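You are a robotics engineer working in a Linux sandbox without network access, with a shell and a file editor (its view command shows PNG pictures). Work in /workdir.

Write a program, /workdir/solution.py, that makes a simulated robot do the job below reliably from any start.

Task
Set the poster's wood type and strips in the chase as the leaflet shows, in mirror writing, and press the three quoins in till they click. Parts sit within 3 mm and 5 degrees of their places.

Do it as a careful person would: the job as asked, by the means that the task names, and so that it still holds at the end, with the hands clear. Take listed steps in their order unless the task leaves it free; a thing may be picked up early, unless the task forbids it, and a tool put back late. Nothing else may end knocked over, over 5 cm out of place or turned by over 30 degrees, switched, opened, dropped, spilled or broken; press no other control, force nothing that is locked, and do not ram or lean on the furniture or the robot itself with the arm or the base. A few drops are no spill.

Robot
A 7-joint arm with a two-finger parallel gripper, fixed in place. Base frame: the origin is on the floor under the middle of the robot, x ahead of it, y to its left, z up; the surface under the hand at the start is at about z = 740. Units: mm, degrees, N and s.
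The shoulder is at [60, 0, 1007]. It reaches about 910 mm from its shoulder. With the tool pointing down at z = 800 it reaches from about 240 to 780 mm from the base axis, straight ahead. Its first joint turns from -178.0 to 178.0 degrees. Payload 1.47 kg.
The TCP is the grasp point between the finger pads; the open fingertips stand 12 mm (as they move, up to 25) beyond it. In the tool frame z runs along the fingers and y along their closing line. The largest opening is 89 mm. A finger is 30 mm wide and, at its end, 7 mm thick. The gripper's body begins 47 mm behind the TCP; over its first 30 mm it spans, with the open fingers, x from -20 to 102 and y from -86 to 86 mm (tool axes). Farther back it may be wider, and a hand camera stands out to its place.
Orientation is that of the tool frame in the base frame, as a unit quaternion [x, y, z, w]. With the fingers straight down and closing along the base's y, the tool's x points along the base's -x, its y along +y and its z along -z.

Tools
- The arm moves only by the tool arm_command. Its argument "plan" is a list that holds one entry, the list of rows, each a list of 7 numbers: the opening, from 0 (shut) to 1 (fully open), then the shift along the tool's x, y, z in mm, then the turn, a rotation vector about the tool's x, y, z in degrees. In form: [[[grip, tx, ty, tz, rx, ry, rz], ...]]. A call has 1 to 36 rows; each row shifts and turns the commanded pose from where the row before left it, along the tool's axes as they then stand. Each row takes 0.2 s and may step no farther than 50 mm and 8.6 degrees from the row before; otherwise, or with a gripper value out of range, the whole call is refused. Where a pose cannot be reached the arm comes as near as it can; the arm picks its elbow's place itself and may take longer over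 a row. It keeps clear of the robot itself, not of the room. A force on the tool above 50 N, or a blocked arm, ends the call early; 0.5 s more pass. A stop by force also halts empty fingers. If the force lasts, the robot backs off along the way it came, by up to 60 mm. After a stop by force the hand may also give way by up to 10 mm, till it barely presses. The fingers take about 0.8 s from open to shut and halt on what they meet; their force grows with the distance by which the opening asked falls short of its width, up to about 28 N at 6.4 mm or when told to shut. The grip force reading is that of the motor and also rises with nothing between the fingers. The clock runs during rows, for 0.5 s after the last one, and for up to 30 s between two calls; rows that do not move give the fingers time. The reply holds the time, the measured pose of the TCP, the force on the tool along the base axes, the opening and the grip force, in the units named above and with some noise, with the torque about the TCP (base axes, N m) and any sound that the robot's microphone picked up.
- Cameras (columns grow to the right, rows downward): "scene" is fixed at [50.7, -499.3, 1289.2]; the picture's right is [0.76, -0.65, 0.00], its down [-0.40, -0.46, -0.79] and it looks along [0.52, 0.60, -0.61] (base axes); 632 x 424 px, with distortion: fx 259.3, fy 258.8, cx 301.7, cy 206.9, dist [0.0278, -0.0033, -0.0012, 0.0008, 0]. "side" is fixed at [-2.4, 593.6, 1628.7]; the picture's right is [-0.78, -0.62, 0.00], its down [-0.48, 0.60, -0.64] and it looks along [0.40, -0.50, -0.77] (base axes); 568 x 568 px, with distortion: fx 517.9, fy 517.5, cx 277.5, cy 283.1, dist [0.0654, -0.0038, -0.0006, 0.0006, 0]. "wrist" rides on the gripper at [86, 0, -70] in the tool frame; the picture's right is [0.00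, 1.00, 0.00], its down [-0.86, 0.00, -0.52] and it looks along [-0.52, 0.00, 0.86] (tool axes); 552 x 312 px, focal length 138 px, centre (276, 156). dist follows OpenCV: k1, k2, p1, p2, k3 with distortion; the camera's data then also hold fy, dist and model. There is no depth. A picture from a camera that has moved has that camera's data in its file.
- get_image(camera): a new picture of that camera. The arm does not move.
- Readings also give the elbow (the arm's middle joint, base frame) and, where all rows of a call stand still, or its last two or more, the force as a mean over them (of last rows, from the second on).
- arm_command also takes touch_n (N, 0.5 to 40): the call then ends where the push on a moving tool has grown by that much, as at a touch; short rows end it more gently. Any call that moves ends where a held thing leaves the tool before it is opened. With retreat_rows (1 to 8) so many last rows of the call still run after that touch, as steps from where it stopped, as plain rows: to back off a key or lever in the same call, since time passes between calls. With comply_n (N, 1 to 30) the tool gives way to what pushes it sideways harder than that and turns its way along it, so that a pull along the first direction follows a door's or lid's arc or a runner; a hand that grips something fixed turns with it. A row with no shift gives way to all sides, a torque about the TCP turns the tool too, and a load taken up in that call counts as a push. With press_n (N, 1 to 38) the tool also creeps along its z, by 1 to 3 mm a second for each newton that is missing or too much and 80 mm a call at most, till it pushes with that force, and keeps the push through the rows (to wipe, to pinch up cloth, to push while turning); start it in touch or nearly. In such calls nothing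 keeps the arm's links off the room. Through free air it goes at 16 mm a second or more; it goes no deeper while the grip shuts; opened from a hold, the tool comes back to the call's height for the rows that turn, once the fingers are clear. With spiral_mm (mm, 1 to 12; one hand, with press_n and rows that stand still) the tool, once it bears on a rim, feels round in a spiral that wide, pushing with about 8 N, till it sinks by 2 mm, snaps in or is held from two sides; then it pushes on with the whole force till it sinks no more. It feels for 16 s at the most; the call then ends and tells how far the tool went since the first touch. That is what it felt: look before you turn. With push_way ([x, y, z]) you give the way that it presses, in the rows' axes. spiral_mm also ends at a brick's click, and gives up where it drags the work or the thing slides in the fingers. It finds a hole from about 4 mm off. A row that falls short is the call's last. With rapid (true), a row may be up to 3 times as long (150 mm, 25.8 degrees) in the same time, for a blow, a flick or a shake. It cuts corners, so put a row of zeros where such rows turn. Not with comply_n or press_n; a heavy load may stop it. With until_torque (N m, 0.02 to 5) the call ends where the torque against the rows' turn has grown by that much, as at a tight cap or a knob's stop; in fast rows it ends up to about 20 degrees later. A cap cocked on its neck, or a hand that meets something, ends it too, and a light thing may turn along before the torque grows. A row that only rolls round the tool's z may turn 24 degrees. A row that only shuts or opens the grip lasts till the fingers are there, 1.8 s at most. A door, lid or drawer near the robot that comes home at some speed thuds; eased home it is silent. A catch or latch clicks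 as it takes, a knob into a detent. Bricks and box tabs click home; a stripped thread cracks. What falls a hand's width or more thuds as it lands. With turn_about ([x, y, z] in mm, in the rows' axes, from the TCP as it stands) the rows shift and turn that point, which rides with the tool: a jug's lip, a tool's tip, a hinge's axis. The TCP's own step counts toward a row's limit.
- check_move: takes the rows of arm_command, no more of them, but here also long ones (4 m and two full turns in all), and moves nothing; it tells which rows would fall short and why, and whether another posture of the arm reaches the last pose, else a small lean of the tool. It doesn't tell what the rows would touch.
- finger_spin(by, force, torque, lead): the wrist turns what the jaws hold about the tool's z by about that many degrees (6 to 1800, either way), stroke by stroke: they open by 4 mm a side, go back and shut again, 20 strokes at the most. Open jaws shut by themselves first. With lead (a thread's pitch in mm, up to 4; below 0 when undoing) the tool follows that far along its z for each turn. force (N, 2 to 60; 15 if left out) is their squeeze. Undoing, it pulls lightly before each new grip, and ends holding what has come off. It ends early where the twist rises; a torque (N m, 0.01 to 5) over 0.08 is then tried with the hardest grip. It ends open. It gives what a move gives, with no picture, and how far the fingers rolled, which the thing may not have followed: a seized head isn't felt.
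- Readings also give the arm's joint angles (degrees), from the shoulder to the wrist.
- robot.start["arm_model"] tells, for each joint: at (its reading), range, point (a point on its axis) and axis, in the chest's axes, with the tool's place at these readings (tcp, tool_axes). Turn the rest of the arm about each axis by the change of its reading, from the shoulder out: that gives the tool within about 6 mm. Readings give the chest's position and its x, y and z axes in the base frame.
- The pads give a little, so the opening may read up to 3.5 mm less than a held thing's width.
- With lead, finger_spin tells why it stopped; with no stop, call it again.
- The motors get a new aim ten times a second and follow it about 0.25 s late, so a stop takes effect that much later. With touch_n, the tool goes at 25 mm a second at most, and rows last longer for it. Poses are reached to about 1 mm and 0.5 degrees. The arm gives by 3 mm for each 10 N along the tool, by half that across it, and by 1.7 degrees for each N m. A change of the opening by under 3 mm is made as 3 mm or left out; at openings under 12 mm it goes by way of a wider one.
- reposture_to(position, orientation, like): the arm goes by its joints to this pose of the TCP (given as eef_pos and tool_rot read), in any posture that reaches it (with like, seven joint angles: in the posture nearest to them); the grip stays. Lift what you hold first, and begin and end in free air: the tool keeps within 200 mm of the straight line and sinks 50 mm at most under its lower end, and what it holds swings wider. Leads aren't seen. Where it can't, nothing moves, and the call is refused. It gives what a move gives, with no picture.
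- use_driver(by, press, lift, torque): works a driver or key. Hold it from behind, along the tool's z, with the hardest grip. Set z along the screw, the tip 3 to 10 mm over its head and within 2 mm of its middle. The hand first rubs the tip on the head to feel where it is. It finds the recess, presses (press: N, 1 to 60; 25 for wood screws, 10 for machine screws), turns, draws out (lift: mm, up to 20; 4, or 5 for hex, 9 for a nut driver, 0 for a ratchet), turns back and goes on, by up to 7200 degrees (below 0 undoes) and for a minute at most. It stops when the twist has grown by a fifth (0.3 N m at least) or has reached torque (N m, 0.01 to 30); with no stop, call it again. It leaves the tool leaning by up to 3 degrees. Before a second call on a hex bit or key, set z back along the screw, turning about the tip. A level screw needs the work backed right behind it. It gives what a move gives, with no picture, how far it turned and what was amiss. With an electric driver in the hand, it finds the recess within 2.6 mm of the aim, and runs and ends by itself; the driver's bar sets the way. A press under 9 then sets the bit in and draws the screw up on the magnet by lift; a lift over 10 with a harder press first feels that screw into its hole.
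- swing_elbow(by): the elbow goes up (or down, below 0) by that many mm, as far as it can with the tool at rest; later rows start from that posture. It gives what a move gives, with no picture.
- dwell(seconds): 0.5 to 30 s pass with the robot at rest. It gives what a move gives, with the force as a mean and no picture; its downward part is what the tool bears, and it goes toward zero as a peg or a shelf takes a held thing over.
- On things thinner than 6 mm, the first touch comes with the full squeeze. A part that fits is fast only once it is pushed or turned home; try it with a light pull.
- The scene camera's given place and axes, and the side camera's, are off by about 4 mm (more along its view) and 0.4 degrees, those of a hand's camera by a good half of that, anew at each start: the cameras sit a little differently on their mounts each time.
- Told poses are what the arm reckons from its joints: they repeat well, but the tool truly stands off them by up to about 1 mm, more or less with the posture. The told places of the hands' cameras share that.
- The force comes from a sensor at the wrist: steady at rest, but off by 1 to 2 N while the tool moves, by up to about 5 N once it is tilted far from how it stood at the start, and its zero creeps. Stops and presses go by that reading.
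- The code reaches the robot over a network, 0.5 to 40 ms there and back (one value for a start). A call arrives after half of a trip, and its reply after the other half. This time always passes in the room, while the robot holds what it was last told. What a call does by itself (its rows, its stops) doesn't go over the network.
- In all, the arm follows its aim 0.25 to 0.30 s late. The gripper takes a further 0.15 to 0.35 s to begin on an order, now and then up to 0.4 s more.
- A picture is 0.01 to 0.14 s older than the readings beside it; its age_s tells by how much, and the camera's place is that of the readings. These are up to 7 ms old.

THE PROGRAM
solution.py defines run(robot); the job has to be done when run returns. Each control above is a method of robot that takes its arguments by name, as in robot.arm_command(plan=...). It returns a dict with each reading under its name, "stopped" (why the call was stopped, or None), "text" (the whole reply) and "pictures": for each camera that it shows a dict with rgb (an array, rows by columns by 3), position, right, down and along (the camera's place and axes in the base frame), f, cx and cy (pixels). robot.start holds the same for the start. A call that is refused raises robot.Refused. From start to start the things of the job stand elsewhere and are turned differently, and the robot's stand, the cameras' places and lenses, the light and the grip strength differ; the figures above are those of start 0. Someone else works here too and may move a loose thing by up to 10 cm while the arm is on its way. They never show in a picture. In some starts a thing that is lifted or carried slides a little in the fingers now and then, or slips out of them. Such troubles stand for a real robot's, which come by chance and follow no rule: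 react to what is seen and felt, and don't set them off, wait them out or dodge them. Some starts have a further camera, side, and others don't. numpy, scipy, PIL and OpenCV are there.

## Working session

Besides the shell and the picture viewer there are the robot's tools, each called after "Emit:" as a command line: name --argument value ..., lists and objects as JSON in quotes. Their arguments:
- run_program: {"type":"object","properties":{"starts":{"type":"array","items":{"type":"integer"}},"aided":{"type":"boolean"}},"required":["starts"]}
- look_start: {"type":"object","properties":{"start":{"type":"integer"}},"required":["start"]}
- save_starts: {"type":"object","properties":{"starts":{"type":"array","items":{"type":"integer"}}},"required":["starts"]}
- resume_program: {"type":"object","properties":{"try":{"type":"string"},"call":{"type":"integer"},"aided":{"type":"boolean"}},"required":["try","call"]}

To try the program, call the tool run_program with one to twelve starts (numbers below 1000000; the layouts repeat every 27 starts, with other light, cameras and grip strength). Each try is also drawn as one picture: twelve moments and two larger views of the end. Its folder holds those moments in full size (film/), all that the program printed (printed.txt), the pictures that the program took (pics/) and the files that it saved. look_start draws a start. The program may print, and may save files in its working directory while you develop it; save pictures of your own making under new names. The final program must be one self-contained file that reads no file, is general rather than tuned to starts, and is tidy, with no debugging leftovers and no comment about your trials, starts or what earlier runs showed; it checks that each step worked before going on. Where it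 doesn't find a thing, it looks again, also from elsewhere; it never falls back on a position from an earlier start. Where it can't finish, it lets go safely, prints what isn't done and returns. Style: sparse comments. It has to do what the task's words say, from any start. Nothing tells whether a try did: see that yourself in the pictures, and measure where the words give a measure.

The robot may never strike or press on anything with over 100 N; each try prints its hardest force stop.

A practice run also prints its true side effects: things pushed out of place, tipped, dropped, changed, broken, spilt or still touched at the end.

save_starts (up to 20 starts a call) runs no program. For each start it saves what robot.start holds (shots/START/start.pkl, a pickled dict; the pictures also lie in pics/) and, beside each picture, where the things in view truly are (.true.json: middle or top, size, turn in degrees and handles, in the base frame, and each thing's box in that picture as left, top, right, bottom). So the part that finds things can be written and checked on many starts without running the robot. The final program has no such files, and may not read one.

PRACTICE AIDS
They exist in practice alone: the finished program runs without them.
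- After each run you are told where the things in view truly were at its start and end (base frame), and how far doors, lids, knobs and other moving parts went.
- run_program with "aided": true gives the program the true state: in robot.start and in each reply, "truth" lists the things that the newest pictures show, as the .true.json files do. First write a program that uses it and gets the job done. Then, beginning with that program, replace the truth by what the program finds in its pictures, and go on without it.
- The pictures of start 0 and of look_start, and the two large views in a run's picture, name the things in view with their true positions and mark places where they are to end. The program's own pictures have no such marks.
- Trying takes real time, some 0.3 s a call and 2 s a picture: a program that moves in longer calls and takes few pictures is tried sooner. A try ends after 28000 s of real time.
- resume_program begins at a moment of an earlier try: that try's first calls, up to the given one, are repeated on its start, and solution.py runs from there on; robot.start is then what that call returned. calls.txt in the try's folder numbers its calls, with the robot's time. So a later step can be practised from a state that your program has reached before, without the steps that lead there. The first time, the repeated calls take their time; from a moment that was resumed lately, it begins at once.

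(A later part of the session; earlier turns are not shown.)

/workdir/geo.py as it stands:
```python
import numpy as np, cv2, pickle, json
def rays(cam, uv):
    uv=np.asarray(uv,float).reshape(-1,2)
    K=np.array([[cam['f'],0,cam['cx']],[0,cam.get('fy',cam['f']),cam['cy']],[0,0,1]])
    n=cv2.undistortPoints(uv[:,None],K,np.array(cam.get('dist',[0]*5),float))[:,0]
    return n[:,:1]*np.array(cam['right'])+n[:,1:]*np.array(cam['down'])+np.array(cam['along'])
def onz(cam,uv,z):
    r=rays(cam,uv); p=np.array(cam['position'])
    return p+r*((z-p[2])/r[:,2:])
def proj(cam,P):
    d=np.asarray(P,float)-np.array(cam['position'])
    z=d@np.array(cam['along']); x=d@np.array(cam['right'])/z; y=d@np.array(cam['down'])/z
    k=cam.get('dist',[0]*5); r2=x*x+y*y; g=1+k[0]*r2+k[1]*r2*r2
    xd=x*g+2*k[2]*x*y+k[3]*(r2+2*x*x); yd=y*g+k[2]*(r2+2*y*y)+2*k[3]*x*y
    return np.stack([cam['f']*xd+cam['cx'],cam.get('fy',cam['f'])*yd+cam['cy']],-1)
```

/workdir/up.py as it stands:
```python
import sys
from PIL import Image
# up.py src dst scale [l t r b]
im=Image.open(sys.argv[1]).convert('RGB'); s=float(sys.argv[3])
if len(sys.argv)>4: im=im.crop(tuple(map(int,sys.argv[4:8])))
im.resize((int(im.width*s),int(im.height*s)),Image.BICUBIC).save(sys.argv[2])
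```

```bash
cd /workdir; tail -n +25 runs/007_start0/printed.txt | cut -c1-900 | sed 's/ \[-[0-9.]*, 1[0-9.]*, 9.*//' | cut -c1-700; python3 - <<'E'
import pickle,numpy as np
d=pickle.load(open('shots/0/start.pkl','rb'))
from geo import *
c=d['pictures']['side']; w=pickle.load(open('runs/005_start0/p.pkl','rb'))
E
python3 up.py shots/6/pics/000_side.png v/a.png 2.2
```

```text
d [ 0.  -0.3  0. ] e [0.2 0.  0.2] [-0.  -0.   0.2]
d [ 0.  -0.3  0. ] e [0.2 0.4 0.2] [-0.  -0.   0.2]
d [ 0.  -0.3  0. ] e [-0.7 -0.2  0. ] [-0.  -0.   0.2]
d [0. 3. 0.] e [-0.6 -0.2  0.3] [-0.  -0.   0.2]
d [0. 3. 0.] e [-0.2  0.6  0.2] [-0.  -0.   0.2]
d [0. 3. 0.] e [0.1 0.  0. ] [-0.  -0.   0.2]
d [ 0. -3.  0.] e [-0.2  0.5  0. ] [-0.  -0.   0.2]
d [ 0. -3.  0.] e [0.1 0.2 0.1] [-0.  -0.   0.2]
d [ 0. -3.  0.] e [-0.6  0.7  0.2] [-0.  -0.   0.2]
d [3. 0. 0.] e [-0.3  0.4  0.1] [-0.  -0.   0.2]
d [3. 0. 0.] e [-0.8  0.6 -0.1] [-0.  -0.   0.2]
d [3. 0. 0.] e [-1.5  0.4  0.2] [-0.  -0.   0.2]
d [0. 0. 0.] e [-1.4  0.4  0.2] [-0. -0.  0.]
d [0. 0. 0.] e [-1.5  0.4  0.2] [-0.  -0.  -0.2]
d [0. 0. 0.] e [-1.4  0.4  0.2] [-0.  -0.   0.1]
d [0. 0. 0.] e [-1.4  0.4  0.2] [-0.  -0.   0.3]
d [0. 0. 0.] e [-1.4  0.4  0.2] [-0. -0.  0.]
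d [0. 0. 0.] e [-1.4  0.4  0.2] [-0.  -0.   0.2]
{'stopped': None, 'text': 'would fall short: row 3 (row 3: joint 7 at its end (1 is at the shoulder); short by 259.0 mm and 0.0 degrees; no clear posture reaches the last pose from here)', 'would fall short': 'row 3 (row 3: joint 7 at its end (1 is at the shoulder); short by 259.0 mm and 0.0 degrees; no clear posture reaches the last pose from here)', 'truth': [{'name': 'poster chase', 'centre': [433.0, 14.0, 750.0], 'size': [245.0, 185.0, 21.0], 'yaw': 161.0, 'tilt': 0, 'foot_top_z': [740.0, 761.0]}, {'name': 'poster letter o block', 'centre': [569.0, 279.0, 756.0], 'size': [32.0, 42.0, 23.0], 'yaw': 48.0, 'tilt': 0, 'foot_top_z': [744.0, 767.0]}, {'name': 'poster letter p block', 'centre':
```

```bash
cd /workdir
cat > solution.py <<'E'
import numpy as np, pickle
from scipy.spatial.transform import Rotation as Rot
SH=np.array([60.,0.])
def ori(yaw,az,lean):
    a=np.radians(az)
    return Rot.from_rotvec(np.array([np.sin(a),-np.cos(a),0])*lean,degrees=True)*Rot.from_euler('z',yaw,degrees=True)*Rot.from_quat([0,1,0,0])
def azi(p): return np.degrees(np.arctan2(p[1]-SH[1],p[0]-SH[0]))
def run(robot):
    r=robot.start; P=np.array(r['eef_pos']); R=Rot.from_quat(r['tool_rot']); pics=[]
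    az=azi(P); rel=(-az)%360
    if abs(180-rel-r['joint angles'][6])>180: rel+=360*np.sign(180-rel-r['joint angles'][6])
    S=np.array([az,np.hypot(*(P[:2]-SH)),P[2],rel,0.])
    def cart(s):
        a=np.radians(s[0]); return np.array([SH[0]+s[1]*np.cos(a),s[1]*np.sin(a),s[2]]),ori(s[0]+s[3],s[0],s[4])
    def go(p,rel,lean,g=0):
        nonlocal S,P,R,r
        T=np.array([azi(p),np.hypot(*(np.array(p[:2])-SH)),p[2],rel,lean]); n=1
        while True:
            W=[(P,R)]+[cart(S+(T-S)*(k+1)/n) for k in range(n)]
            rows=[[g,*a[1].inv().apply(b[0]-a[0]),*(a[1].inv()*b[1]).as_rotvec(degrees=True)] for a,b in zip(W,W[1:])]
            A=np.array(rows)
            if np.linalg.norm(A[:,1:4],axis=1).max()<45 and np.linalg.norm(A[:,4:],axis=1).max()<8.4: break
            n+=1
        rows=np.array(rows+[[g,0,0,0,0,0,0]]).tolist()
        for i in range(0,len(rows),36): r=robot.arm_command(plan=[rows[i:i+36]])
        S=T; P,R=W[-1]
        if np.linalg.norm(P-r['eef_pos'])>2 or r['stopped']: log.append(('off',P,r['eef_pos'],r['stopped'],r['joint angles']))
    def snap(tag):
        q=robot.get_image(camera='wrist'); p=dict(q['pictures']['wrist']); p.update(tag=tag,eef=r['eef_pos'],rot=r['tool_rot'],w=r['gripper_width'],j=r['joint angles']); pics.append(p)
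        for t in q['truth']: truth[t['name'],tuple(t['centre'])]=t
    def cam(c,lean,tag):
        a=azi(c); go(np.array(c)-ori(a+180,a,lean).apply([86,0,-70]),180,lean); snap(tag)
    truth={}; log=[]
    for a in (0,45):
        cam([60+420*np.cos(np.radians(a)),420*np.sin(np.radians(a)),1200],31,'high')
    C=np.array([t for t in truth.values() if 'chase' in t['name']][0]['centre']); C[2]=0
    a=np.radians(45 if C[1]>300 else 0); ex=np.array([np.cos(a),np.sin(a),0]); ey=np.array([-ex[1],ex[0],0])
    for x,y in ((-80,320),(100,320),(100,-320),(-80,-320)):
        cam(C+ex*x+ey*y+[0,0,1000],28,'mid')
    cam(C+[0,0,1000],28,'chase')
    for rel in (60,180,300):
        go(C-ex*20+[0,0,890],rel,0); snap('cal')
    for y in (280,-300):
        cam(C-ex*20+ey*y+[0,0,900],0,'near')
    pickle.dump(dict(pics=pics,truth=list(truth.values()),log=log),open('d.pkl','wb'))
    print(len(log))
E
```

```text
(no output)
```

Emit:
run_program --starts '[112,114,131]' --aided true

```text
start 112: the program ran to its end; ended at 38 s after 24 calls; force stops 0; side effects: none; picture: runs/008_start112/film.png
truly, at the start (base frame, mm): poster chase middle [370.0, 408.0, 750.0], turned -35.0 degrees; poster letter o block middle [217.0, 738.0, 756.0], turned -18.0 degrees; poster letter p block middle [144.0, 594.0, 756.0], turned -40.0 degrees; poster letter e block middle [203.0, 528.0, 756.0], turned 1.0 degrees; poster letter n block middle [58.0, 577.0, 756.0], turned -142.0 degrees; hare cut block middle [115.0, 704.0, 756.0], turned 26.0 degrees; poster letter s block middle [64.0, 639.0, 756.0], turned 57.0 degrees; poster letter t block middle [4.0, 601.0, 756.0], turned -57.0 degrees; poster letter u block middle [194.0, 648.0, 756.0], turned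 -46.0 degrees; poster letter d block middle [235.0, 624.0, 756.0], turned 131.0 degrees; poster letter i block middle [121.0, 464.0, 756.0], turned 51.0 degrees; poster letter o block middle [311.0, 640.0, 756.0], turned -176.0 degrees; long furniture strip middle [802.0, 367.0, 748.0], turned 115.0 degrees; long furniture strip middle [566.0, 159.0, 752.0], turned -48.0 degrees; dark furniture strip middle [661.0, 241.0, 752.0], turned -50.0 degrees; dark furniture strip middle [530.0, 127.0, 752.0], turned -50.0 degrees
truly, at the end (base frame, mm): poster chase middle [370.0, 408.0, 750.0], turned -35.0 degrees; poster letter o block middle [217.0, 738.0, 756.0], turned -18.0 degrees; poster letter p block middle [144.0, 594.0, 756.0], turned -40.0 degrees; poster letter e block middle [203.0, 528.0, 756.0], turned 1.0 degrees; poster letter n block middle [58.0, 577.0, 756.0], turned -142.0 degrees; hare cut block middle [115.0, 704.0, 756.0], turned 26.0 degrees; poster letter s block middle [64.0, 639.0, 756.0], turned 57.0 degrees; poster letter t block middle [4.0, 601.0, 756.0], turned -57.0 degrees; poster letter u block middle [194.0, 648.0, 756.0], turned -46.0 degrees; poster letter d block middle [235.0, 624.0, 756.0], turned 131.0 degrees; poster letter i block middle [121.0, 464.0, 756.0], turned 51.0 degrees; poster letter o block middle [311.0, 640.0, 756.0], turned -176.0 degrees; long furniture strip middle [802.0, 367.0, 748.0], turned 115.0 degrees; long furniture strip middle [566.0, 159.0, 752.0], turned -48.0 degrees; dark furniture strip middle [661.0, 241.0, 752.0], turned -50.0 degrees; dark furniture strip middle [530.0, 127.0, 752.0], turned -50.0 degrees
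0

start 114: the program ran to its end; ended at 37 s after 24 calls; force stops 0; side effects: none; picture: runs/008_start114/film.png
truly, at the start (base frame, mm): poster chase middle [551.0, 113.0, 750.0], turned 164.0 degrees; poster letter o block middle [822.0, 394.0, 752.0], turned 28.0 degrees; poster letter p block middle [569.0, 407.0, 756.0], turned -1.0 degrees; poster letter e block middle [494.0, 367.0, 756.0], turned 115.0 degrees; poster letter n block middle [406.0, 563.0, 752.0], turned -87.0 degrees; hare cut block middle [606.0, 512.0, 756.0], turned 100.0 degrees; poster letter s block middle [506.0, 475.0, 756.0], turned 145.0 degrees; poster letter t block middle [419.0, 397.0, 756.0], turned 158.0 degrees; poster letter u block middle [617.0, 417.0, 756.0], turned 91.0 degrees; poster letter d block middle [421.0, 332.0, 756.0], turned 166.0 degrees; poster letter i block middle [438.0, 460.0, 756.0], turned 77.0 degrees; poster letter o block middle [655.0, 326.0, 756.0], turned -19.0 degrees; long furniture strip middle [860.0, -203.0, 748.0], turned -65.0 degrees; long furniture strip middle [508.0, -215.0, 752.0], turned -98.0 degrees; dark furniture strip middle [633.0, -183.0, 752.0], turned -91.0 degrees; dark furniture strip middle [459.0, -184.0, 752.0], turned -91.0 degrees
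truly, at the end (base frame, mm): poster chase middle [551.0, 113.0, 750.0], turned 164.0 degrees; poster letter o block middle [822.0, 394.0, 752.0], turned 28.0 degrees; poster letter p block middle [569.0, 407.0, 756.0], turned -1.0 degrees; poster letter e block middle [494.0, 367.0, 756.0], turned 115.0 degrees; poster letter n block middle [406.0, 563.0, 752.0], turned -87.0 degrees; hare cut block middle [606.0, 512.0, 756.0], turned 100.0 degrees; poster letter s block middle [506.0, 475.0, 756.0], turned 145.0 degrees; poster letter t block middle [419.0, 397.0, 756.0], turned 158.0 degrees; poster letter u block middle [617.0, 417.0, 756.0], turned 91.0 degrees; poster letter d block middle [421.0, 332.0, 756.0], turned 166.0 degrees; poster letter i block middle [438.0, 460.0, 756.0], turned 77.0 degrees; poster letter o block middle [655.0, 326.0, 756.0], turned -19.0 degrees; long furniture strip middle [860.0, -203.0, 748.0], turned -65.0 degrees; long furniture strip middle [508.0, -215.0, 752.0], turned -98.0 degrees; dark furniture strip middle [633.0, -183.0, 752.0], turned -91.0 degrees; dark furniture strip middle [459.0, -184.0, 752.0], turned -91.0 degrees
0

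start 131: the program ran to its end; ended at 39 s after 24 calls; force stops 0; side effects: none; picture: runs/008_start131/film.png
truly, at the start (base frame, mm): poster chase middle [341.0, 436.0, 750.0], turned 134.0 degrees; poster letter o block middle [170.0, 754.0, 756.0], turned -59.0 degrees; poster letter p block middle [102.0, 620.0, 756.0], turned -58.0 degrees; poster letter e block middle [140.0, 544.0, 756.0], turned 63.0 degrees; poster letter n block middle [-16.0, 626.0, 756.0], turned -50.0 degrees; hare cut block middle [91.0, 728.0, 756.0], turned -49.0 degrees; poster letter s block middle [59.0, 660.0, 756.0], turned -163.0 degrees; poster letter t block middle [36.0, 572.0, 756.0], turned 133.0 degrees; poster letter u block middle [143.0, 674.0, 756.0], turned -50.0 degrees; poster letter d block middle [193.0, 599.0, 756.0], turned -36.0 degrees; poster letter i block middle [88.0, 517.0, 756.0], turned -47.0 degrees; poster letter o block middle [263.0, 667.0, 756.0], turned -117.0 degrees; long furniture strip middle [658.0, 330.0, 752.0], turned -46.0 degrees; long furniture strip middle [530.0, 212.0, 752.0], turned -46.0 degrees; dark furniture strip middle [637.0, 277.0, 752.0], turned 142.0 degrees; dark furniture strip middle [495.0, 179.0, 752.0], turned -48.0 degrees
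truly, at the end (base frame, mm): poster chase middle [341.0, 436.0, 750.0], turned 134.0 degrees; poster letter o block middle [170.0, 754.0, 756.0], turned -59.0 degrees; poster letter p block middle [102.0, 620.0, 756.0], turned -58.0 degrees; poster letter e block middle [140.0, 544.0, 756.0], turned 63.0 degrees; poster letter n block middle [-16.0, 626.0, 756.0], turned -50.0 degrees; hare cut block middle [91.0, 728.0, 756.0], turned -49.0 degrees; poster letter s block middle [59.0, 660.0, 756.0], turned -163.0 degrees; poster letter t block middle [36.0, 572.0, 756.0], turned 133.0 degrees; poster letter u block middle [143.0, 674.0, 756.0], turned -50.0 degrees; poster letter d block middle [193.0, 599.0, 756.0], turned -36.0 degrees; poster letter i block middle [88.0, 517.0, 756.0], turned -47.0 degrees; poster letter o block middle [263.0, 667.0, 756.0], turned -117.0 degrees; long furniture strip middle [658.0, 330.0, 752.0], turned -46.0 degrees; long furniture strip middle [530.0, 212.0, 752.0], turned -46.0 degrees; dark furniture strip middle [637.0, 277.0, 752.0], turned 142.0 degrees; dark furniture strip middle [495.0, 179.0, 752.0], turned -48.0 degrees
0
```

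```bash
cd /workdir; ls runs; cat > mont2.py <<'E'
import pickle,sys
from PIL import Image,ImageDraw
d=pickle.load(open(sys.argv[1],'rb')); pics=d['pics']; print(d['log'])
W=Image.new('RGB',(552*3,262*4))
for k,p in enumerate(pics): W.paste(Image.fromarray(p['rgb'][:262]),(552*(k%3),262*(k//3)))
W.save('v/a.png')
E
python3 mont2.py runs/*start114/d.pkl
```

```text
002_start1
004_start0
005_start0
006_start0
007_start0
008_start112
008_start114
008_start131
[]
```

View /workdir/v/a.png

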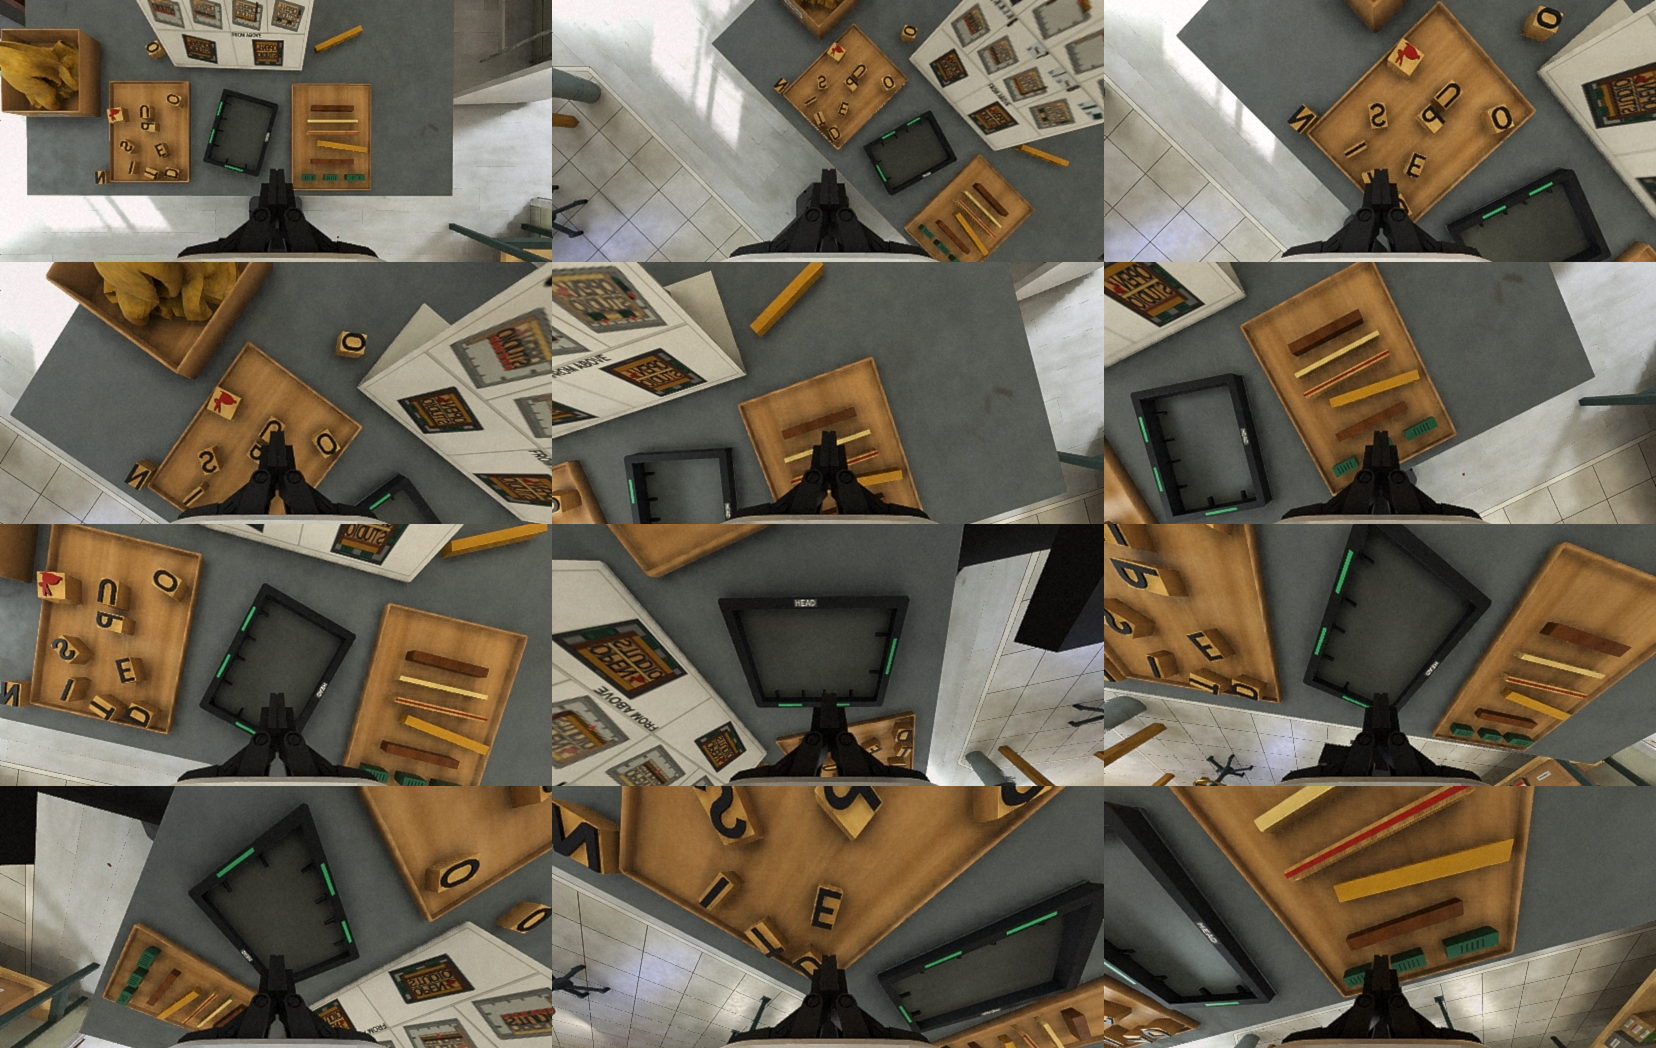

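```bash
cd /workdir; sed -i 's/((-80,320),(100,320),(100,-320),(-80,-320))/((-150,330),(70,330),(70,-320),(-150,-320))/; s/cam(C-ex\*20+ey\*y+\[0,0,900\],0,.near.)/cam(C+ex*40+ey*y+[0,0,910],0,"near")/' solution.py; cp solution.py collect.py; grep -n near solution.py
```

```text
44:        cam(C+ex*40+ey*y+[0,0,910],0,"near")
```

Emit:
run_program --starts '[109,110,113,121,122,124,126,128,130,134]' --aided true

```text
start 109: the program ran to its end; ended at 38 s after 24 calls; force stops 0; side effects: none; picture: runs/009_start109/film.png
truly, at the start (base frame, mm): poster chase middle [573.0, 116.0, 750.0], turned 73.0 degrees; poster letter o block middle [786.0, 414.0, 752.0], turned -103.0 degrees; poster letter p block middle [468.0, 405.0, 756.0], turned 104.0 degrees; poster letter e block middle [414.0, 366.0, 756.0], turned 2.0 degrees; poster letter n block middle [398.0, 508.0, 756.0], turned -97.0 degrees; hare cut block middle [545.0, 500.0, 756.0], turned -95.0 degrees; poster letter s block middle [470.0, 528.0, 756.0], turned -165.0 degrees; poster letter t block middle [383.0, 451.0, 756.0], turned -74.0 degrees; poster letter u block middle [562.0, 408.0, 756.0], turned 86.0 degrees; poster letter d block middle [559.0, 353.0, 756.0], turned 22.0 degrees; poster letter i block middle [371.0, 368.0, 756.0], turned 170.0 degrees; poster letter o block middle [645.0, 502.0, 756.0], turned 155.0 degrees; long furniture strip middle [646.0, -202.0, 752.0], turned -81.0 degrees; long furniture strip middle [477.0, -175.0, 752.0], turned -89.0 degrees; dark furniture strip middle [603.0, -175.0, 752.0], turned -91.0 degrees; dark furniture strip middle [429.0, -175.0, 752.0], turned -91.0 degrees
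truly, at the end (base frame, mm): poster chase middle [573.0, 116.0, 750.0], turned 73.0 degrees; poster letter o block middle [786.0, 414.0, 752.0], turned -103.0 degrees; poster letter p block middle [468.0, 405.0, 756.0], turned 104.0 degrees; poster letter e block middle [414.0, 366.0, 756.0], turned 2.0 degrees; poster letter n block middle [398.0, 508.0, 756.0], turned -97.0 degrees; hare cut block middle [545.0, 500.0, 756.0], turned -95.0 degrees; poster letter s block middle [470.0, 528.0, 756.0], turned -165.0 degrees; poster letter t block middle [383.0, 451.0, 756.0], turned -74.0 degrees; poster letter u block middle [562.0, 408.0, 756.0], turned 86.0 degrees; poster letter d block middle [559.0, 353.0, 756.0], turned 22.0 degrees; poster letter i block middle [371.0, 368.0, 756.0], turned 170.0 degrees; poster letter o block middle [645.0, 502.0, 756.0], turned 155.0 degrees; long furniture strip middle [646.0, -202.0, 752.0], turned -81.0 degrees; long furniture strip middle [477.0, -175.0, 752.0], turned -89.0 degrees; dark furniture strip middle [603.0, -175.0, 752.0], turned -91.0 degrees; dark furniture strip middle [429.0, -175.0, 752.0], turned -91.0 degrees
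0

start 110: the program ran to its end; ended at 38 s after 24 calls; force stops 0; side effects: none; picture: runs/009_start110/film.png
truly, at the start (base frame, mm): poster chase middle [567.0, 123.0, 750.0], turned 70.0 degrees; poster letter o block middle [761.0, 380.0, 752.0], turned -167.0 degrees; poster letter p block middle [468.0, 415.0, 756.0], turned -86.0 degrees; poster letter e block middle [468.0, 340.0, 756.0], turned 89.0 degrees; poster letter n block middle [394.0, 490.0, 756.0], turned -94.0 degrees; hare cut block middle [534.0, 497.0, 756.0], turned -36.0 degrees; poster letter s block middle [468.0, 490.0, 756.0], turned -88.0 degrees; poster letter t block middle [393.0, 389.0, 756.0], turned 26.0 degrees; poster letter u block middle [542.0, 415.0, 756.0], turned -93.0 degrees; poster letter d block middle [555.0, 328.0, 756.0], turned -119.0 degrees; poster letter i block middle [394.0, 340.0, 756.0], turned -91.0 degrees; poster letter o block middle [620.0, 440.0, 756.0], turned -91.0 degrees; long furniture strip middle [729.0, -256.0, 748.0], turned -68.0 degrees; long furniture strip middle [458.0, -185.0, 752.0], turned -88.0 degrees; dark furniture strip middle [584.0, -183.0, 752.0], turned -90.0 degrees; dark furniture strip middle [410.0, -186.0, 752.0], turned -90.0 degrees
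truly, at the end (base frame, mm): poster chase middle [567.0, 123.0, 750.0], turned 70.0 degrees; poster letter o block middle [761.0, 380.0, 752.0], turned -167.0 degrees; poster letter p block middle [468.0, 415.0, 756.0], turned -86.0 degrees; poster letter e block middle [468.0, 340.0, 756.0], turned 89.0 degrees; poster letter n block middle [394.0, 490.0, 756.0], turned -94.0 degrees; hare cut block middle [534.0, 497.0, 756.0], turned -36.0 degrees; poster letter s block middle [468.0, 490.0, 756.0], turned -88.0 degrees; poster letter t block middle [393.0, 389.0, 756.0], turned 26.0 degrees; poster letter u block middle [542.0, 415.0, 756.0], turned -93.0 degrees; poster letter d block middle [555.0, 328.0, 756.0], turned -119.0 degrees; poster letter i block middle [394.0, 340.0, 756.0], turned -91.0 degrees; poster letter o block middle [620.0, 440.0, 756.0], turned -91.0 degrees; long furniture strip middle [729.0, -256.0, 748.0], turned -68.0 degrees; long furniture strip middle [458.0, -185.0, 752.0], turned -88.0 degrees; dark furniture strip middle [584.0, -183.0, 752.0], turned -90.0 degrees; dark furniture strip middle [410.0, -186.0, 752.0], turned -90.0 degrees
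1

start 113: the program ran to its end; ended at 37 s after 24 calls; force stops 0; side effects: none; picture: runs/009_start113/film.png
truly, at the start (base frame, mm): poster chase middle [542.0, 70.0, 750.0], turned -168.0 degrees; poster letter o block middle [627.0, 302.0, 756.0], turned -15.0 degrees; poster letter p block middle [516.0, 421.0, 756.0], turned -69.0 degrees; poster letter e block middle [489.0, 272.0, 756.0], turned 84.0 degrees; poster letter n block middle [382.0, 418.0, 756.0], turned 167.0 degrees; hare cut block middle [621.0, 455.0, 756.0], turned 122.0 degrees; poster letter s block middle [481.0, 476.0, 756.0], turned 97.0 degrees; poster letter t block middle [387.0, 356.0, 756.0], turned 28.0 degrees; poster letter u block middle [446.0, 425.0, 756.0], turned -118.0 degrees; poster letter d block middle [546.0, 292.0, 756.0], turned -90.0 degrees; poster letter i block middle [389.0, 296.0, 756.0], turned -132.0 degrees; poster letter o block middle [801.0, 298.0, 752.0], turned 37.0 degrees; long furniture strip middle [651.0, -225.0, 752.0], turned -89.0 degrees; long furniture strip middle [476.0, -244.0, 752.0], turned -89.0 degrees; dark furniture strip middle [603.0, -225.0, 752.0], turned -91.0 degrees; dark furniture strip middle [429.0, -225.0, 752.0], turned -91.0 degrees
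truly, at the end (base frame, mm): poster chase middle [542.0, 70.0, 750.0], turned -168.0 degrees; poster letter o block middle [627.0, 302.0, 756.0], turned -15.0 degrees; poster letter p block middle [516.0, 421.0, 756.0], turned -69.0 degrees; poster letter e block middle [489.0, 272.0, 756.0], turned 84.0 degrees; poster letter n block middle [382.0, 418.0, 756.0], turned 167.0 degrees; hare cut block middle [621.0, 455.0, 756.0], turned 122.0 degrees; poster letter s block middle [481.0, 476.0, 756.0], turned 97.0 degrees; poster letter t block middle [387.0, 356.0, 756.0], turned 28.0 degrees; poster letter u block middle [446.0, 425.0, 756.0], turned -118.0 degrees; poster letter d block middle [546.0, 292.0, 756.0], turned -90.0 degrees; poster letter i block middle [389.0, 296.0, 756.0], turned -132.0 degrees; poster letter o block middle [801.0, 298.0, 752.0], turned 37.0 degrees; long furniture strip middle [651.0, -225.0, 752.0], turned -89.0 degrees; long furniture strip middle [476.0, -244.0, 752.0], turned -89.0 degrees; dark furniture strip middle [603.0, -225.0, 752.0], turned -91.0 degrees; dark furniture strip middle [429.0, -225.0, 752.0], turned -91.0 degrees
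0

start 121: the program ran to its end; ended at 38 s after 24 calls; force stops 0; side effects: none; picture: runs/009_start121/film.png
truly, at the start (base frame, mm): poster chase middle [360.0, 421.0, 750.0], turned -139.0 degrees; poster letter o block middle [160.0, 718.0, 756.0], turned 111.0 degrees; poster letter p block middle [119.0, 542.0, 756.0], turned -38.0 degrees; poster letter e block middle [175.0, 492.0, 756.0], turned 137.0 degrees; poster letter n block middle [11.0, 510.0, 756.0], turned 132.0 degrees; hare cut block middle [146.0, 631.0, 756.0], turned 154.0 degrees; poster letter s block middle [63.0, 592.0, 756.0], turned -39.0 degrees; poster letter t block middle [70.0, 487.0, 756.0], turned 137.0 degrees; poster letter u block middle [184.0, 573.0, 756.0], turned 148.0 degrees; poster letter d block middle [225.0, 547.0, 756.0], turned -38.0 degrees; poster letter i block middle [104.0, 417.0, 756.0], turned 8.0 degrees; poster letter o block middle [257.0, 811.0, 752.0], turned -151.0 degrees; long furniture strip middle [655.0, 266.0, 752.0], turned -44.0 degrees; long furniture strip middle [532.0, 143.0, 752.0], turned -44.0 degrees; dark furniture strip middle [621.0, 232.0, 752.0], turned -46.0 degrees; dark furniture strip middle [466.0, 142.0, 752.0], turned -47.0 degrees
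truly, at the end (base frame, mm): poster chase middle [360.0, 421.0, 750.0], turned -139.0 degrees; poster letter o block middle [160.0, 718.0, 756.0], turned 111.0 degrees; poster letter p block middle [119.0, 542.0, 756.0], turned -38.0 degrees; poster letter e block middle [175.0, 492.0, 756.0], turned 137.0 degrees; poster letter n block middle [11.0, 510.0, 756.0], turned 132.0 degrees; hare cut block middle [146.0, 631.0, 756.0], turned 154.0 degrees; poster letter s block middle [63.0, 592.0, 756.0], turned -39.0 degrees; poster letter t block middle [70.0, 487.0, 756.0], turned 137.0 degrees; poster letter u block middle [184.0, 573.0, 756.0], turned 148.0 degrees; poster letter d block middle [225.0, 547.0, 756.0], turned -38.0 degrees; poster letter i block middle [104.0, 417.0, 756.0], turned 8.0 degrees; poster letter o block middle [257.0, 811.0, 752.0], turned -151.0 degrees; long furniture strip middle [655.0, 266.0, 752.0], turned -44.0 degrees; long furniture strip middle [532.0, 143.0, 752.0], turned -44.0 degrees; dark furniture strip middle [621.0, 232.0, 752.0], turned -46.0 degrees; dark furniture strip middle [466.0, 142.0, 752.0], turned -47.0 degrees
0

start 122: the program ran to its end; ended at 38 s after 24 calls; force stops 0; side effects: none; picture: runs/009_start122/film.png
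truly, at the start (base frame, mm): poster chase middle [381.0, 439.0, 750.0], turned -45.0 degrees; poster letter o block middle [337.0, 757.0, 752.0], turned -140.0 degrees; poster letter p block middle [114.0, 592.0, 756.0], turned -41.0 degrees; poster letter e block middle [167.0, 539.0, 756.0], turned 134.0 degrees; poster letter n block middle [25.0, 578.0, 756.0], turned -168.0 degrees; hare cut block middle [139.0, 672.0, 756.0], turned 119.0 degrees; poster letter s block middle [60.0, 645.0, 756.0], turned -42.0 degrees; poster letter t block middle [62.0, 539.0, 756.0], turned 134.0 degrees; poster letter u block middle [204.0, 643.0, 756.0], turned -41.0 degrees; poster letter d block middle [219.0, 592.0, 756.0], turned -41.0 degrees; poster letter i block middle [116.0, 472.0, 756.0], turned 133.0 degrees; poster letter o block middle [257.0, 685.0, 756.0], turned 72.0 degrees; long furniture strip middle [700.0, 290.0, 752.0], turned -45.0 degrees; long furniture strip middle [574.0, 170.0, 752.0], turned -45.0 degrees; dark furniture strip middle [665.0, 257.0, 752.0], turned -47.0 degrees; dark furniture strip middle [539.0, 137.0, 752.0], turned -47.0 degrees
truly, at the end (base frame, mm): poster chase middle [381.0, 439.0, 750.0], turned -45.0 degrees; poster letter o block middle [337.0, 757.0, 752.0], turned -140.0 degrees; poster letter p block middle [114.0, 592.0, 756.0], turned -41.0 degrees; poster letter e block middle [167.0, 539.0, 756.0], turned 134.0 degrees; poster letter n block middle [25.0, 578.0, 756.0], turned -168.0 degrees; hare cut block middle [139.0, 672.0, 756.0], turned 119.0 degrees; poster letter s block middle [60.0, 645.0, 756.0], turned -42.0 degrees; poster letter t block middle [62.0, 539.0, 756.0], turned 134.0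 degrees; poster letter u block middle [204.0, 643.0, 756.0], turned -41.0 degrees; poster letter d block middle [219.0, 592.0, 756.0], turned -41.0 degrees; poster letter i block middle [116.0, 472.0, 756.0], turned 133.0 degrees; poster letter o block middle [257.0, 685.0, 756.0], turned 72.0 degrees; long furniture strip middle [700.0, 290.0, 752.0], turned -45.0 degrees; long furniture strip middle [574.0, 170.0, 752.0], turned -45.0 degrees; dark furniture strip middle [665.0, 257.0, 752.0], turned -47.0 degrees; dark furniture strip middle [539.0, 137.0, 752.0], turned -47.0 degrees
0

start 124: the program ran to its end; ended at 37 s after 24 calls; force stops 0; side effects: none; picture: runs/009_start124/film.png
truly, at the start (base frame, mm): poster chase middle [543.0, 55.0, 750.0], turned -165.0 degrees; poster letter o block middle [716.0, 401.0, 752.0], turned 87.0 degrees; poster letter p block middle [468.0, 365.0, 756.0], turned -86.0 degrees; poster letter e block middle [389.0, 282.0, 756.0], turned 86.0 degrees; poster letter n block middle [369.0, 432.0, 756.0], turned -169.0 degrees; hare cut block middle [542.0, 440.0, 756.0], turned -93.0 degrees; poster letter s block middle [442.0, 518.0, 752.0], turned -73.0 degrees; poster letter t block middle [402.0, 361.0, 756.0], turned -167.0 degrees; poster letter u block middle [542.0, 365.0, 756.0], turned -93.0 degrees; poster letter d block middle [545.0, 272.0, 756.0], turned -178.0 degrees; poster letter i block middle [374.0, 505.0, 752.0], turned -82.0 degrees; poster letter o block middle [639.0, 425.0, 756.0], turned 40.0 degrees; long furniture strip middle [650.0, -229.0, 752.0], turned -89.0 degrees; long furniture strip middle [476.0, -230.0, 752.0], turned -89.0 degrees; dark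 furniture strip middle [602.0, -230.0, 752.0], turned -91.0 degrees; dark furniture strip middle [428.0, -230.0, 752.0], turned -91.0 degrees
truly, at the end (base frame, mm): poster chase middle [543.0, 55.0, 750.0], turned -165.0 degrees; poster letter o block middle [716.0, 401.0, 752.0], turned 87.0 degrees; poster letter p block middle [468.0, 365.0, 756.0], turned -86.0 degrees; poster letter e block middle [389.0, 282.0, 756.0], turned 86.0 degrees; poster letter n block middle [369.0, 432.0, 756.0], turned -169.0 degrees; hare cut block middle [542.0, 440.0, 756.0], turned -93.0 degrees; poster letter s block middle [442.0, 518.0, 752.0], turned -73.0 degrees; poster letter t block middle [402.0, 361.0, 756.0], turned -167.0 degrees; poster letter u block middle [542.0, 365.0, 756.0], turned -93.0 degrees; poster letter d block middle [545.0, 272.0, 756.0], turned -178.0 degrees; poster letter i block middle [374.0, 505.0, 752.0], turned -82.0 degrees; poster letter o block middle [639.0, 425.0, 756.0], turned 40.0 degrees; long furniture strip middle [650.0, -229.0, 752.0], turned -89.0 degrees; long furniture strip middle [476.0, -230.0, 752.0], turned -89.0 degrees; dark furniture strip middle [602.0, -230.0, 752.0], turned -91.0 degrees; dark furniture strip middle [428.0, -230.0, 752.0], turned -91.0 degrees
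0

start 126: the program ran to its end; ended at 38 s after 24 calls; force stops 0; side effects: none; picture: runs/009_start126/film.png
truly, at the start (base frame, mm): poster chase middle [547.0, 89.0, 750.0], turned 174.0 degrees; poster letter o block middle [602.0, 428.0, 756.0], turned -88.0 degrees; poster letter p block middle [398.0, 320.0, 756.0], turned -17.0 degrees; poster letter e block middle [462.0, 271.0, 756.0], turned 92.0 degrees; poster letter n block middle [378.0, 443.0, 756.0], turned -120.0 degrees; hare cut block middle [517.0, 424.0, 756.0], turned -58.0 degrees; poster letter s block middle [350.0, 324.0, 756.0], turned 3.0 degrees; poster letter t block middle [398.0, 385.0, 756.0], turned 76.0 degrees; poster letter u block middle [532.0, 350.0, 756.0], turned -90.0 degrees; poster letter d block middle [536.0, 275.0, 756.0], turned -84.0 degrees; poster letter i block middle [388.0, 267.0, 756.0], turned -88.0 degrees; poster letter o block middle [717.0, 357.0, 752.0], turned 20.0 degrees; long furniture strip middle [649.0, -242.0, 752.0], turned -91.0 degrees; long furniture strip middle [475.0, -236.0, 752.0], turned -91.0 degrees; dark furniture strip middle [601.0, -240.0, 752.0], turned -93.0 degrees; dark furniture strip middle [427.0, -234.0, 752.0], turned -93.0 degrees
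truly, at the end (base frame, mm): poster chase middle [547.0, 89.0, 750.0], turned 174.0 degrees; poster letter o block middle [602.0, 428.0, 756.0], turned -88.0 degrees; poster letter p block middle [398.0, 320.0, 756.0], turned -17.0 degrees; poster letter e block middle [462.0, 271.0, 756.0], turned 92.0 degrees; poster letter n block middle [378.0, 443.0, 756.0], turned -120.0 degrees; hare cut block middle [517.0, 424.0, 756.0], turned -58.0 degrees; poster letter s block middle [350.0, 324.0, 756.0], turned 3.0 degrees; poster letter t block middle [398.0, 385.0, 756.0], turned 76.0 degrees; poster letter u block middle [532.0, 350.0, 756.0], turned -90.0 degrees; poster letter d block middle [536.0, 275.0, 756.0], turned -84.0 degrees; poster letter i block middle [388.0, 267.0, 756.0], turned -88.0 degrees; poster letter o block middle [717.0, 357.0, 752.0], turned 20.0 degrees; long furniture strip middle [649.0, -242.0, 752.0], turned -91.0 degrees; long furniture strip middle [475.0, -236.0, 752.0], turned -91.0 degrees; dark furniture strip middle [601.0, -240.0, 752.0], turned -93.0 degrees; dark furniture strip middle [427.0, -234.0, 752.0], turned -93.0 degrees
0

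start 128: the program ran to its end; ended at 38 s after 24 calls; force stops 0; side effects: none; picture: runs/009_start128/film.png
truly, at the start (base frame, mm): poster chase middle [446.0, 461.0, 750.0], turned -146.0 degrees; poster letter o block middle [268.0, 766.0, 756.0], turned -53.0 degrees; poster letter p block middle [187.0, 609.0, 756.0], turned 76.0 degrees; poster letter e block middle [245.0, 557.0, 756.0], turned 127.0 degrees; poster letter n block middle [83.0, 646.0, 756.0], turned 174.0 degrees; hare cut block middle [210.0, 720.0, 756.0], turned -54.0 degrees; poster letter s block middle [152.0, 674.0, 756.0], turned -49.0 degrees; poster letter t block middle [141.0, 569.0, 756.0], turned 128.0 degrees; poster letter u block middle [256.0, 661.0, 756.0], turned -55.0 degrees; poster letter d block middle [303.0, 603.0, 756.0], turned -48.0 degrees; poster letter i block middle [198.0, 521.0, 756.0], turned -22.0 degrees; poster letter o block middle [307.0, 688.0, 756.0], turned 42.0 degrees; long furniture strip middle [735.0, 329.0, 752.0], turned -46.0 degrees; long furniture strip middle [608.0, 209.0, 752.0], turned -46.0 degrees; dark furniture strip middle [700.0, 296.0, 752.0], turned -48.0 degrees; dark furniture strip middle [573.0, 176.0, 752.0], turned -48.0 degrees
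truly, at the end (base frame, mm): poster chase middle [446.0, 461.0, 750.0], turned -146.0 degrees; poster letter o block middle [268.0, 766.0, 756.0], turned -53.0 degrees; poster letter p block middle [187.0, 609.0, 756.0], turned 76.0 degrees; poster letter e block middle [245.0, 557.0, 756.0], turned 127.0 degrees; poster letter n block middle [83.0, 646.0, 756.0], turned 174.0 degrees; hare cut block middle [210.0, 720.0, 756.0], turned -54.0 degrees; poster letter s block middle [152.0, 674.0, 756.0], turned -49.0 degrees; poster letter t block middle [141.0, 569.0, 756.0], turned 128.0 degrees; poster letter u block middle [256.0, 661.0, 756.0], turned -55.0 degrees; poster letter d block middle [303.0, 603.0, 756.0], turned -48.0 degrees; poster letter i block middle [198.0, 521.0, 756.0], turned -22.0 degrees; poster letter o block middle [307.0, 688.0, 756.0], turned 42.0 degrees; long furniture strip middle [735.0, 329.0, 752.0], turned -46.0 degrees; long furniture strip middle [608.0, 209.0, 752.0], turned -46.0 degrees; dark furniture strip middle [700.0, 296.0, 752.0], turned -48.0 degrees; dark furniture strip middle [573.0, 176.0, 752.0], turned -48.0 degrees
0

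start 130: the program ran to its end; ended at 40 s after 24 calls; force stops 0; side effects: none; picture: runs/009_start130/film.png
truly, at the start (base frame, mm): poster chase middle [473.0, 181.0, 750.0], turned -93.0 degrees; poster letter o block middle [671.0, 543.0, 752.0], turned -133.0 degrees; poster letter p block middle [537.0, 581.0, 756.0], turned 142.0 degrees; poster letter e block middle [407.0, 381.0, 756.0], turned -93.0 degrees; poster letter n block middle [379.0, 436.0, 756.0], turned 138.0 degrees; hare cut block middle [439.0, 564.0, 756.0], turned 39.0 degrees; poster letter s block middle [310.0, 372.0, 756.0], turned -71.0 degrees; poster letter t block middle [311.0, 443.0, 756.0], turned 65.0 degrees; poster letter u block middle [464.0, 466.0, 756.0], turned -33.0 degrees; poster letter d block middle [471.0, 405.0, 756.0], turned -85.0 degrees; poster letter i block middle [369.0, 501.0, 756.0], turned 40.0 degrees; poster letter o block middle [661.0, 429.0, 752.0], turned 63.0 degrees; long furniture strip middle [736.0, -189.0, 748.0], turned 140.0 degrees; long furniture strip middle [427.0, -125.0, 752.0], turned -89.0 degrees; dark furniture strip middle [553.0, -125.0, 752.0], turned -91.0 degrees; dark furniture strip middle [379.0, -125.0, 752.0], turned -91.0 degrees
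truly, at the end (base frame, mm): poster chase middle [473.0, 181.0, 750.0], turned -93.0 degrees; poster letter o block middle [671.0, 543.0, 752.0], turned -133.0 degrees; poster letter p block middle [537.0, 581.0, 756.0], turned 142.0 degrees; poster letter e block middle [407.0, 381.0, 756.0], turned -93.0 degrees; poster letter n block middle [379.0, 436.0, 756.0], turned 138.0 degrees; hare cut block middle [439.0, 564.0, 756.0], turned 39.0 degrees; poster letter s block middle [310.0, 372.0, 756.0], turned -71.0 degrees; poster letter t block middle [311.0, 443.0, 756.0], turned 65.0 degrees; poster letter u block middle [464.0, 466.0, 756.0], turned -33.0 degrees; poster letter d block middle [471.0, 405.0, 756.0], turned -85.0 degrees; poster letter i block middle [369.0, 501.0, 756.0], turned 40.0 degrees; poster letter o block middle [661.0, 429.0, 752.0], turned 63.0 degrees; long furniture strip middle [736.0, -189.0, 748.0], turned 140.0 degrees; long furniture strip middle [427.0, -125.0, 752.0], turned -89.0 degrees; dark furniture strip middle [553.0, -125.0, 752.0], turned -91.0 degrees; dark furniture strip middle [379.0, -125.0, 752.0], turned -91.0 degrees
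0

start 134: the program ran to its end; ended at 38 s after 24 calls; force stops 0; side effects: none; picture: runs/009_start134/film.png
truly, at the start (base frame, mm): poster chase middle [384.0, 448.0, 750.0], turned 45.0 degrees; poster letter o block middle [206.0, 788.0, 756.0], turned 47.0 degrees; poster letter p block middle [164.0, 649.0, 756.0], turned -39.0 degrees; poster letter e block middle [213.0, 621.0, 756.0], turned -98.0 degrees; poster letter n block middle [59.0, 647.0, 756.0], turned -47.0 degrees; hare cut block middle [160.0, 755.0, 756.0], turned -46.0 degrees; poster letter s block middle [109.0, 701.0, 756.0], turned -41.0 degrees; poster letter t block middle [153.0, 575.0, 756.0], turned -157.0 degrees; poster letter u block middle [215.0, 703.0, 756.0], turned -46.0 degrees; poster letter d block middle [269.0, 652.0, 756.0], turned -39.0 degrees; poster letter i block middle [133.0, 529.0, 756.0], turned -148.0 degrees; poster letter o block middle [327.0, 716.0, 756.0], turned 43.0 degrees; long furniture strip middle [680.0, 378.0, 752.0], turned -44.0 degrees; long furniture strip middle [557.0, 255.0, 752.0], turned -44.0 degrees; dark furniture strip middle [646.0, 344.0, 752.0], turned -46.0 degrees; dark furniture strip middle [523.0, 221.0, 752.0], turned -46.0 degrees
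truly, at the end (base frame, mm): poster chase middle [384.0, 448.0, 750.0], turned 45.0 degrees; poster letter o block middle [206.0, 788.0, 756.0], turned 47.0 degrees; poster letter p block middle [164.0, 649.0, 756.0], turned -39.0 degrees; poster letter e block middle [213.0, 621.0, 756.0], turned -98.0 degrees; poster letter n block middle [59.0, 647.0, 756.0], turned -47.0 degrees; hare cut block middle [160.0, 755.0, 756.0], turned -46.0 degrees; poster letter s block middle [109.0, 701.0, 756.0], turned -41.0 degrees; poster letter t block middle [153.0, 575.0, 756.0], turned -157.0 degrees; poster letter u block middle [215.0, 703.0, 756.0], turned -46.0 degrees; poster letter d block middle [269.0, 652.0, 756.0], turned -39.0 degrees; poster letter i block middle [133.0, 529.0, 756.0], turned -148.0 degrees; poster letter o block middle [327.0, 716.0, 756.0], turned 43.0 degrees; long furniture strip middle [680.0, 378.0, 752.0], turned -44.0 degrees; long furniture strip middle [557.0, 255.0, 752.0], turned -44.0 degrees; dark furniture strip middle [646.0, 344.0, 752.0], turned -46.0 degrees; dark furniture strip middle [523.0, 221.0, 752.0], turned -46.0 degrees
0
```

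```bash
cd /workdir; python3 - <<'E'
import pickle,glob
from PIL import Image
fs=sorted(glob.glob('runs/00[89]*/d.pkl'))[1:]
W=Image.new('RGB',(552*3,200*8))
for k,f in enumerate(fs):
    d=pickle.load(open(f,'rb')); print(f,d['log'])
    W.paste(Image.fromarray(d['pics'][6]['rgb'][:200]),(552*(k%3),400*(k//3)))
    W.paste(Image.fromarray(d['pics'][11]['rgb'][:200]),(552*(k%3),400*(k//3)+200))
W.save('v/a.png')
E
```

```text
runs/008_start114/d.pkl []
runs/008_start131/d.pkl []
runs/009_start109/d.pkl []
runs/009_start110/d.pkl [('off', array([ 525.17706002, -150.5234728 ,  840.        ]), [523.8, -150.9, 838.4], None, [-33.9, 13.9, 16.3, 123.0, -5.4, 43.6, 3.7])]
runs/009_start113/d.pkl []
runs/009_start121/d.pkl []
runs/009_start122/d.pkl []
runs/009_start124/d.pkl []
runs/009_start126/d.pkl []
runs/009_start128/d.pkl []
runs/009_start130/d.pkl []
runs/009_start134/d.pkl []
```

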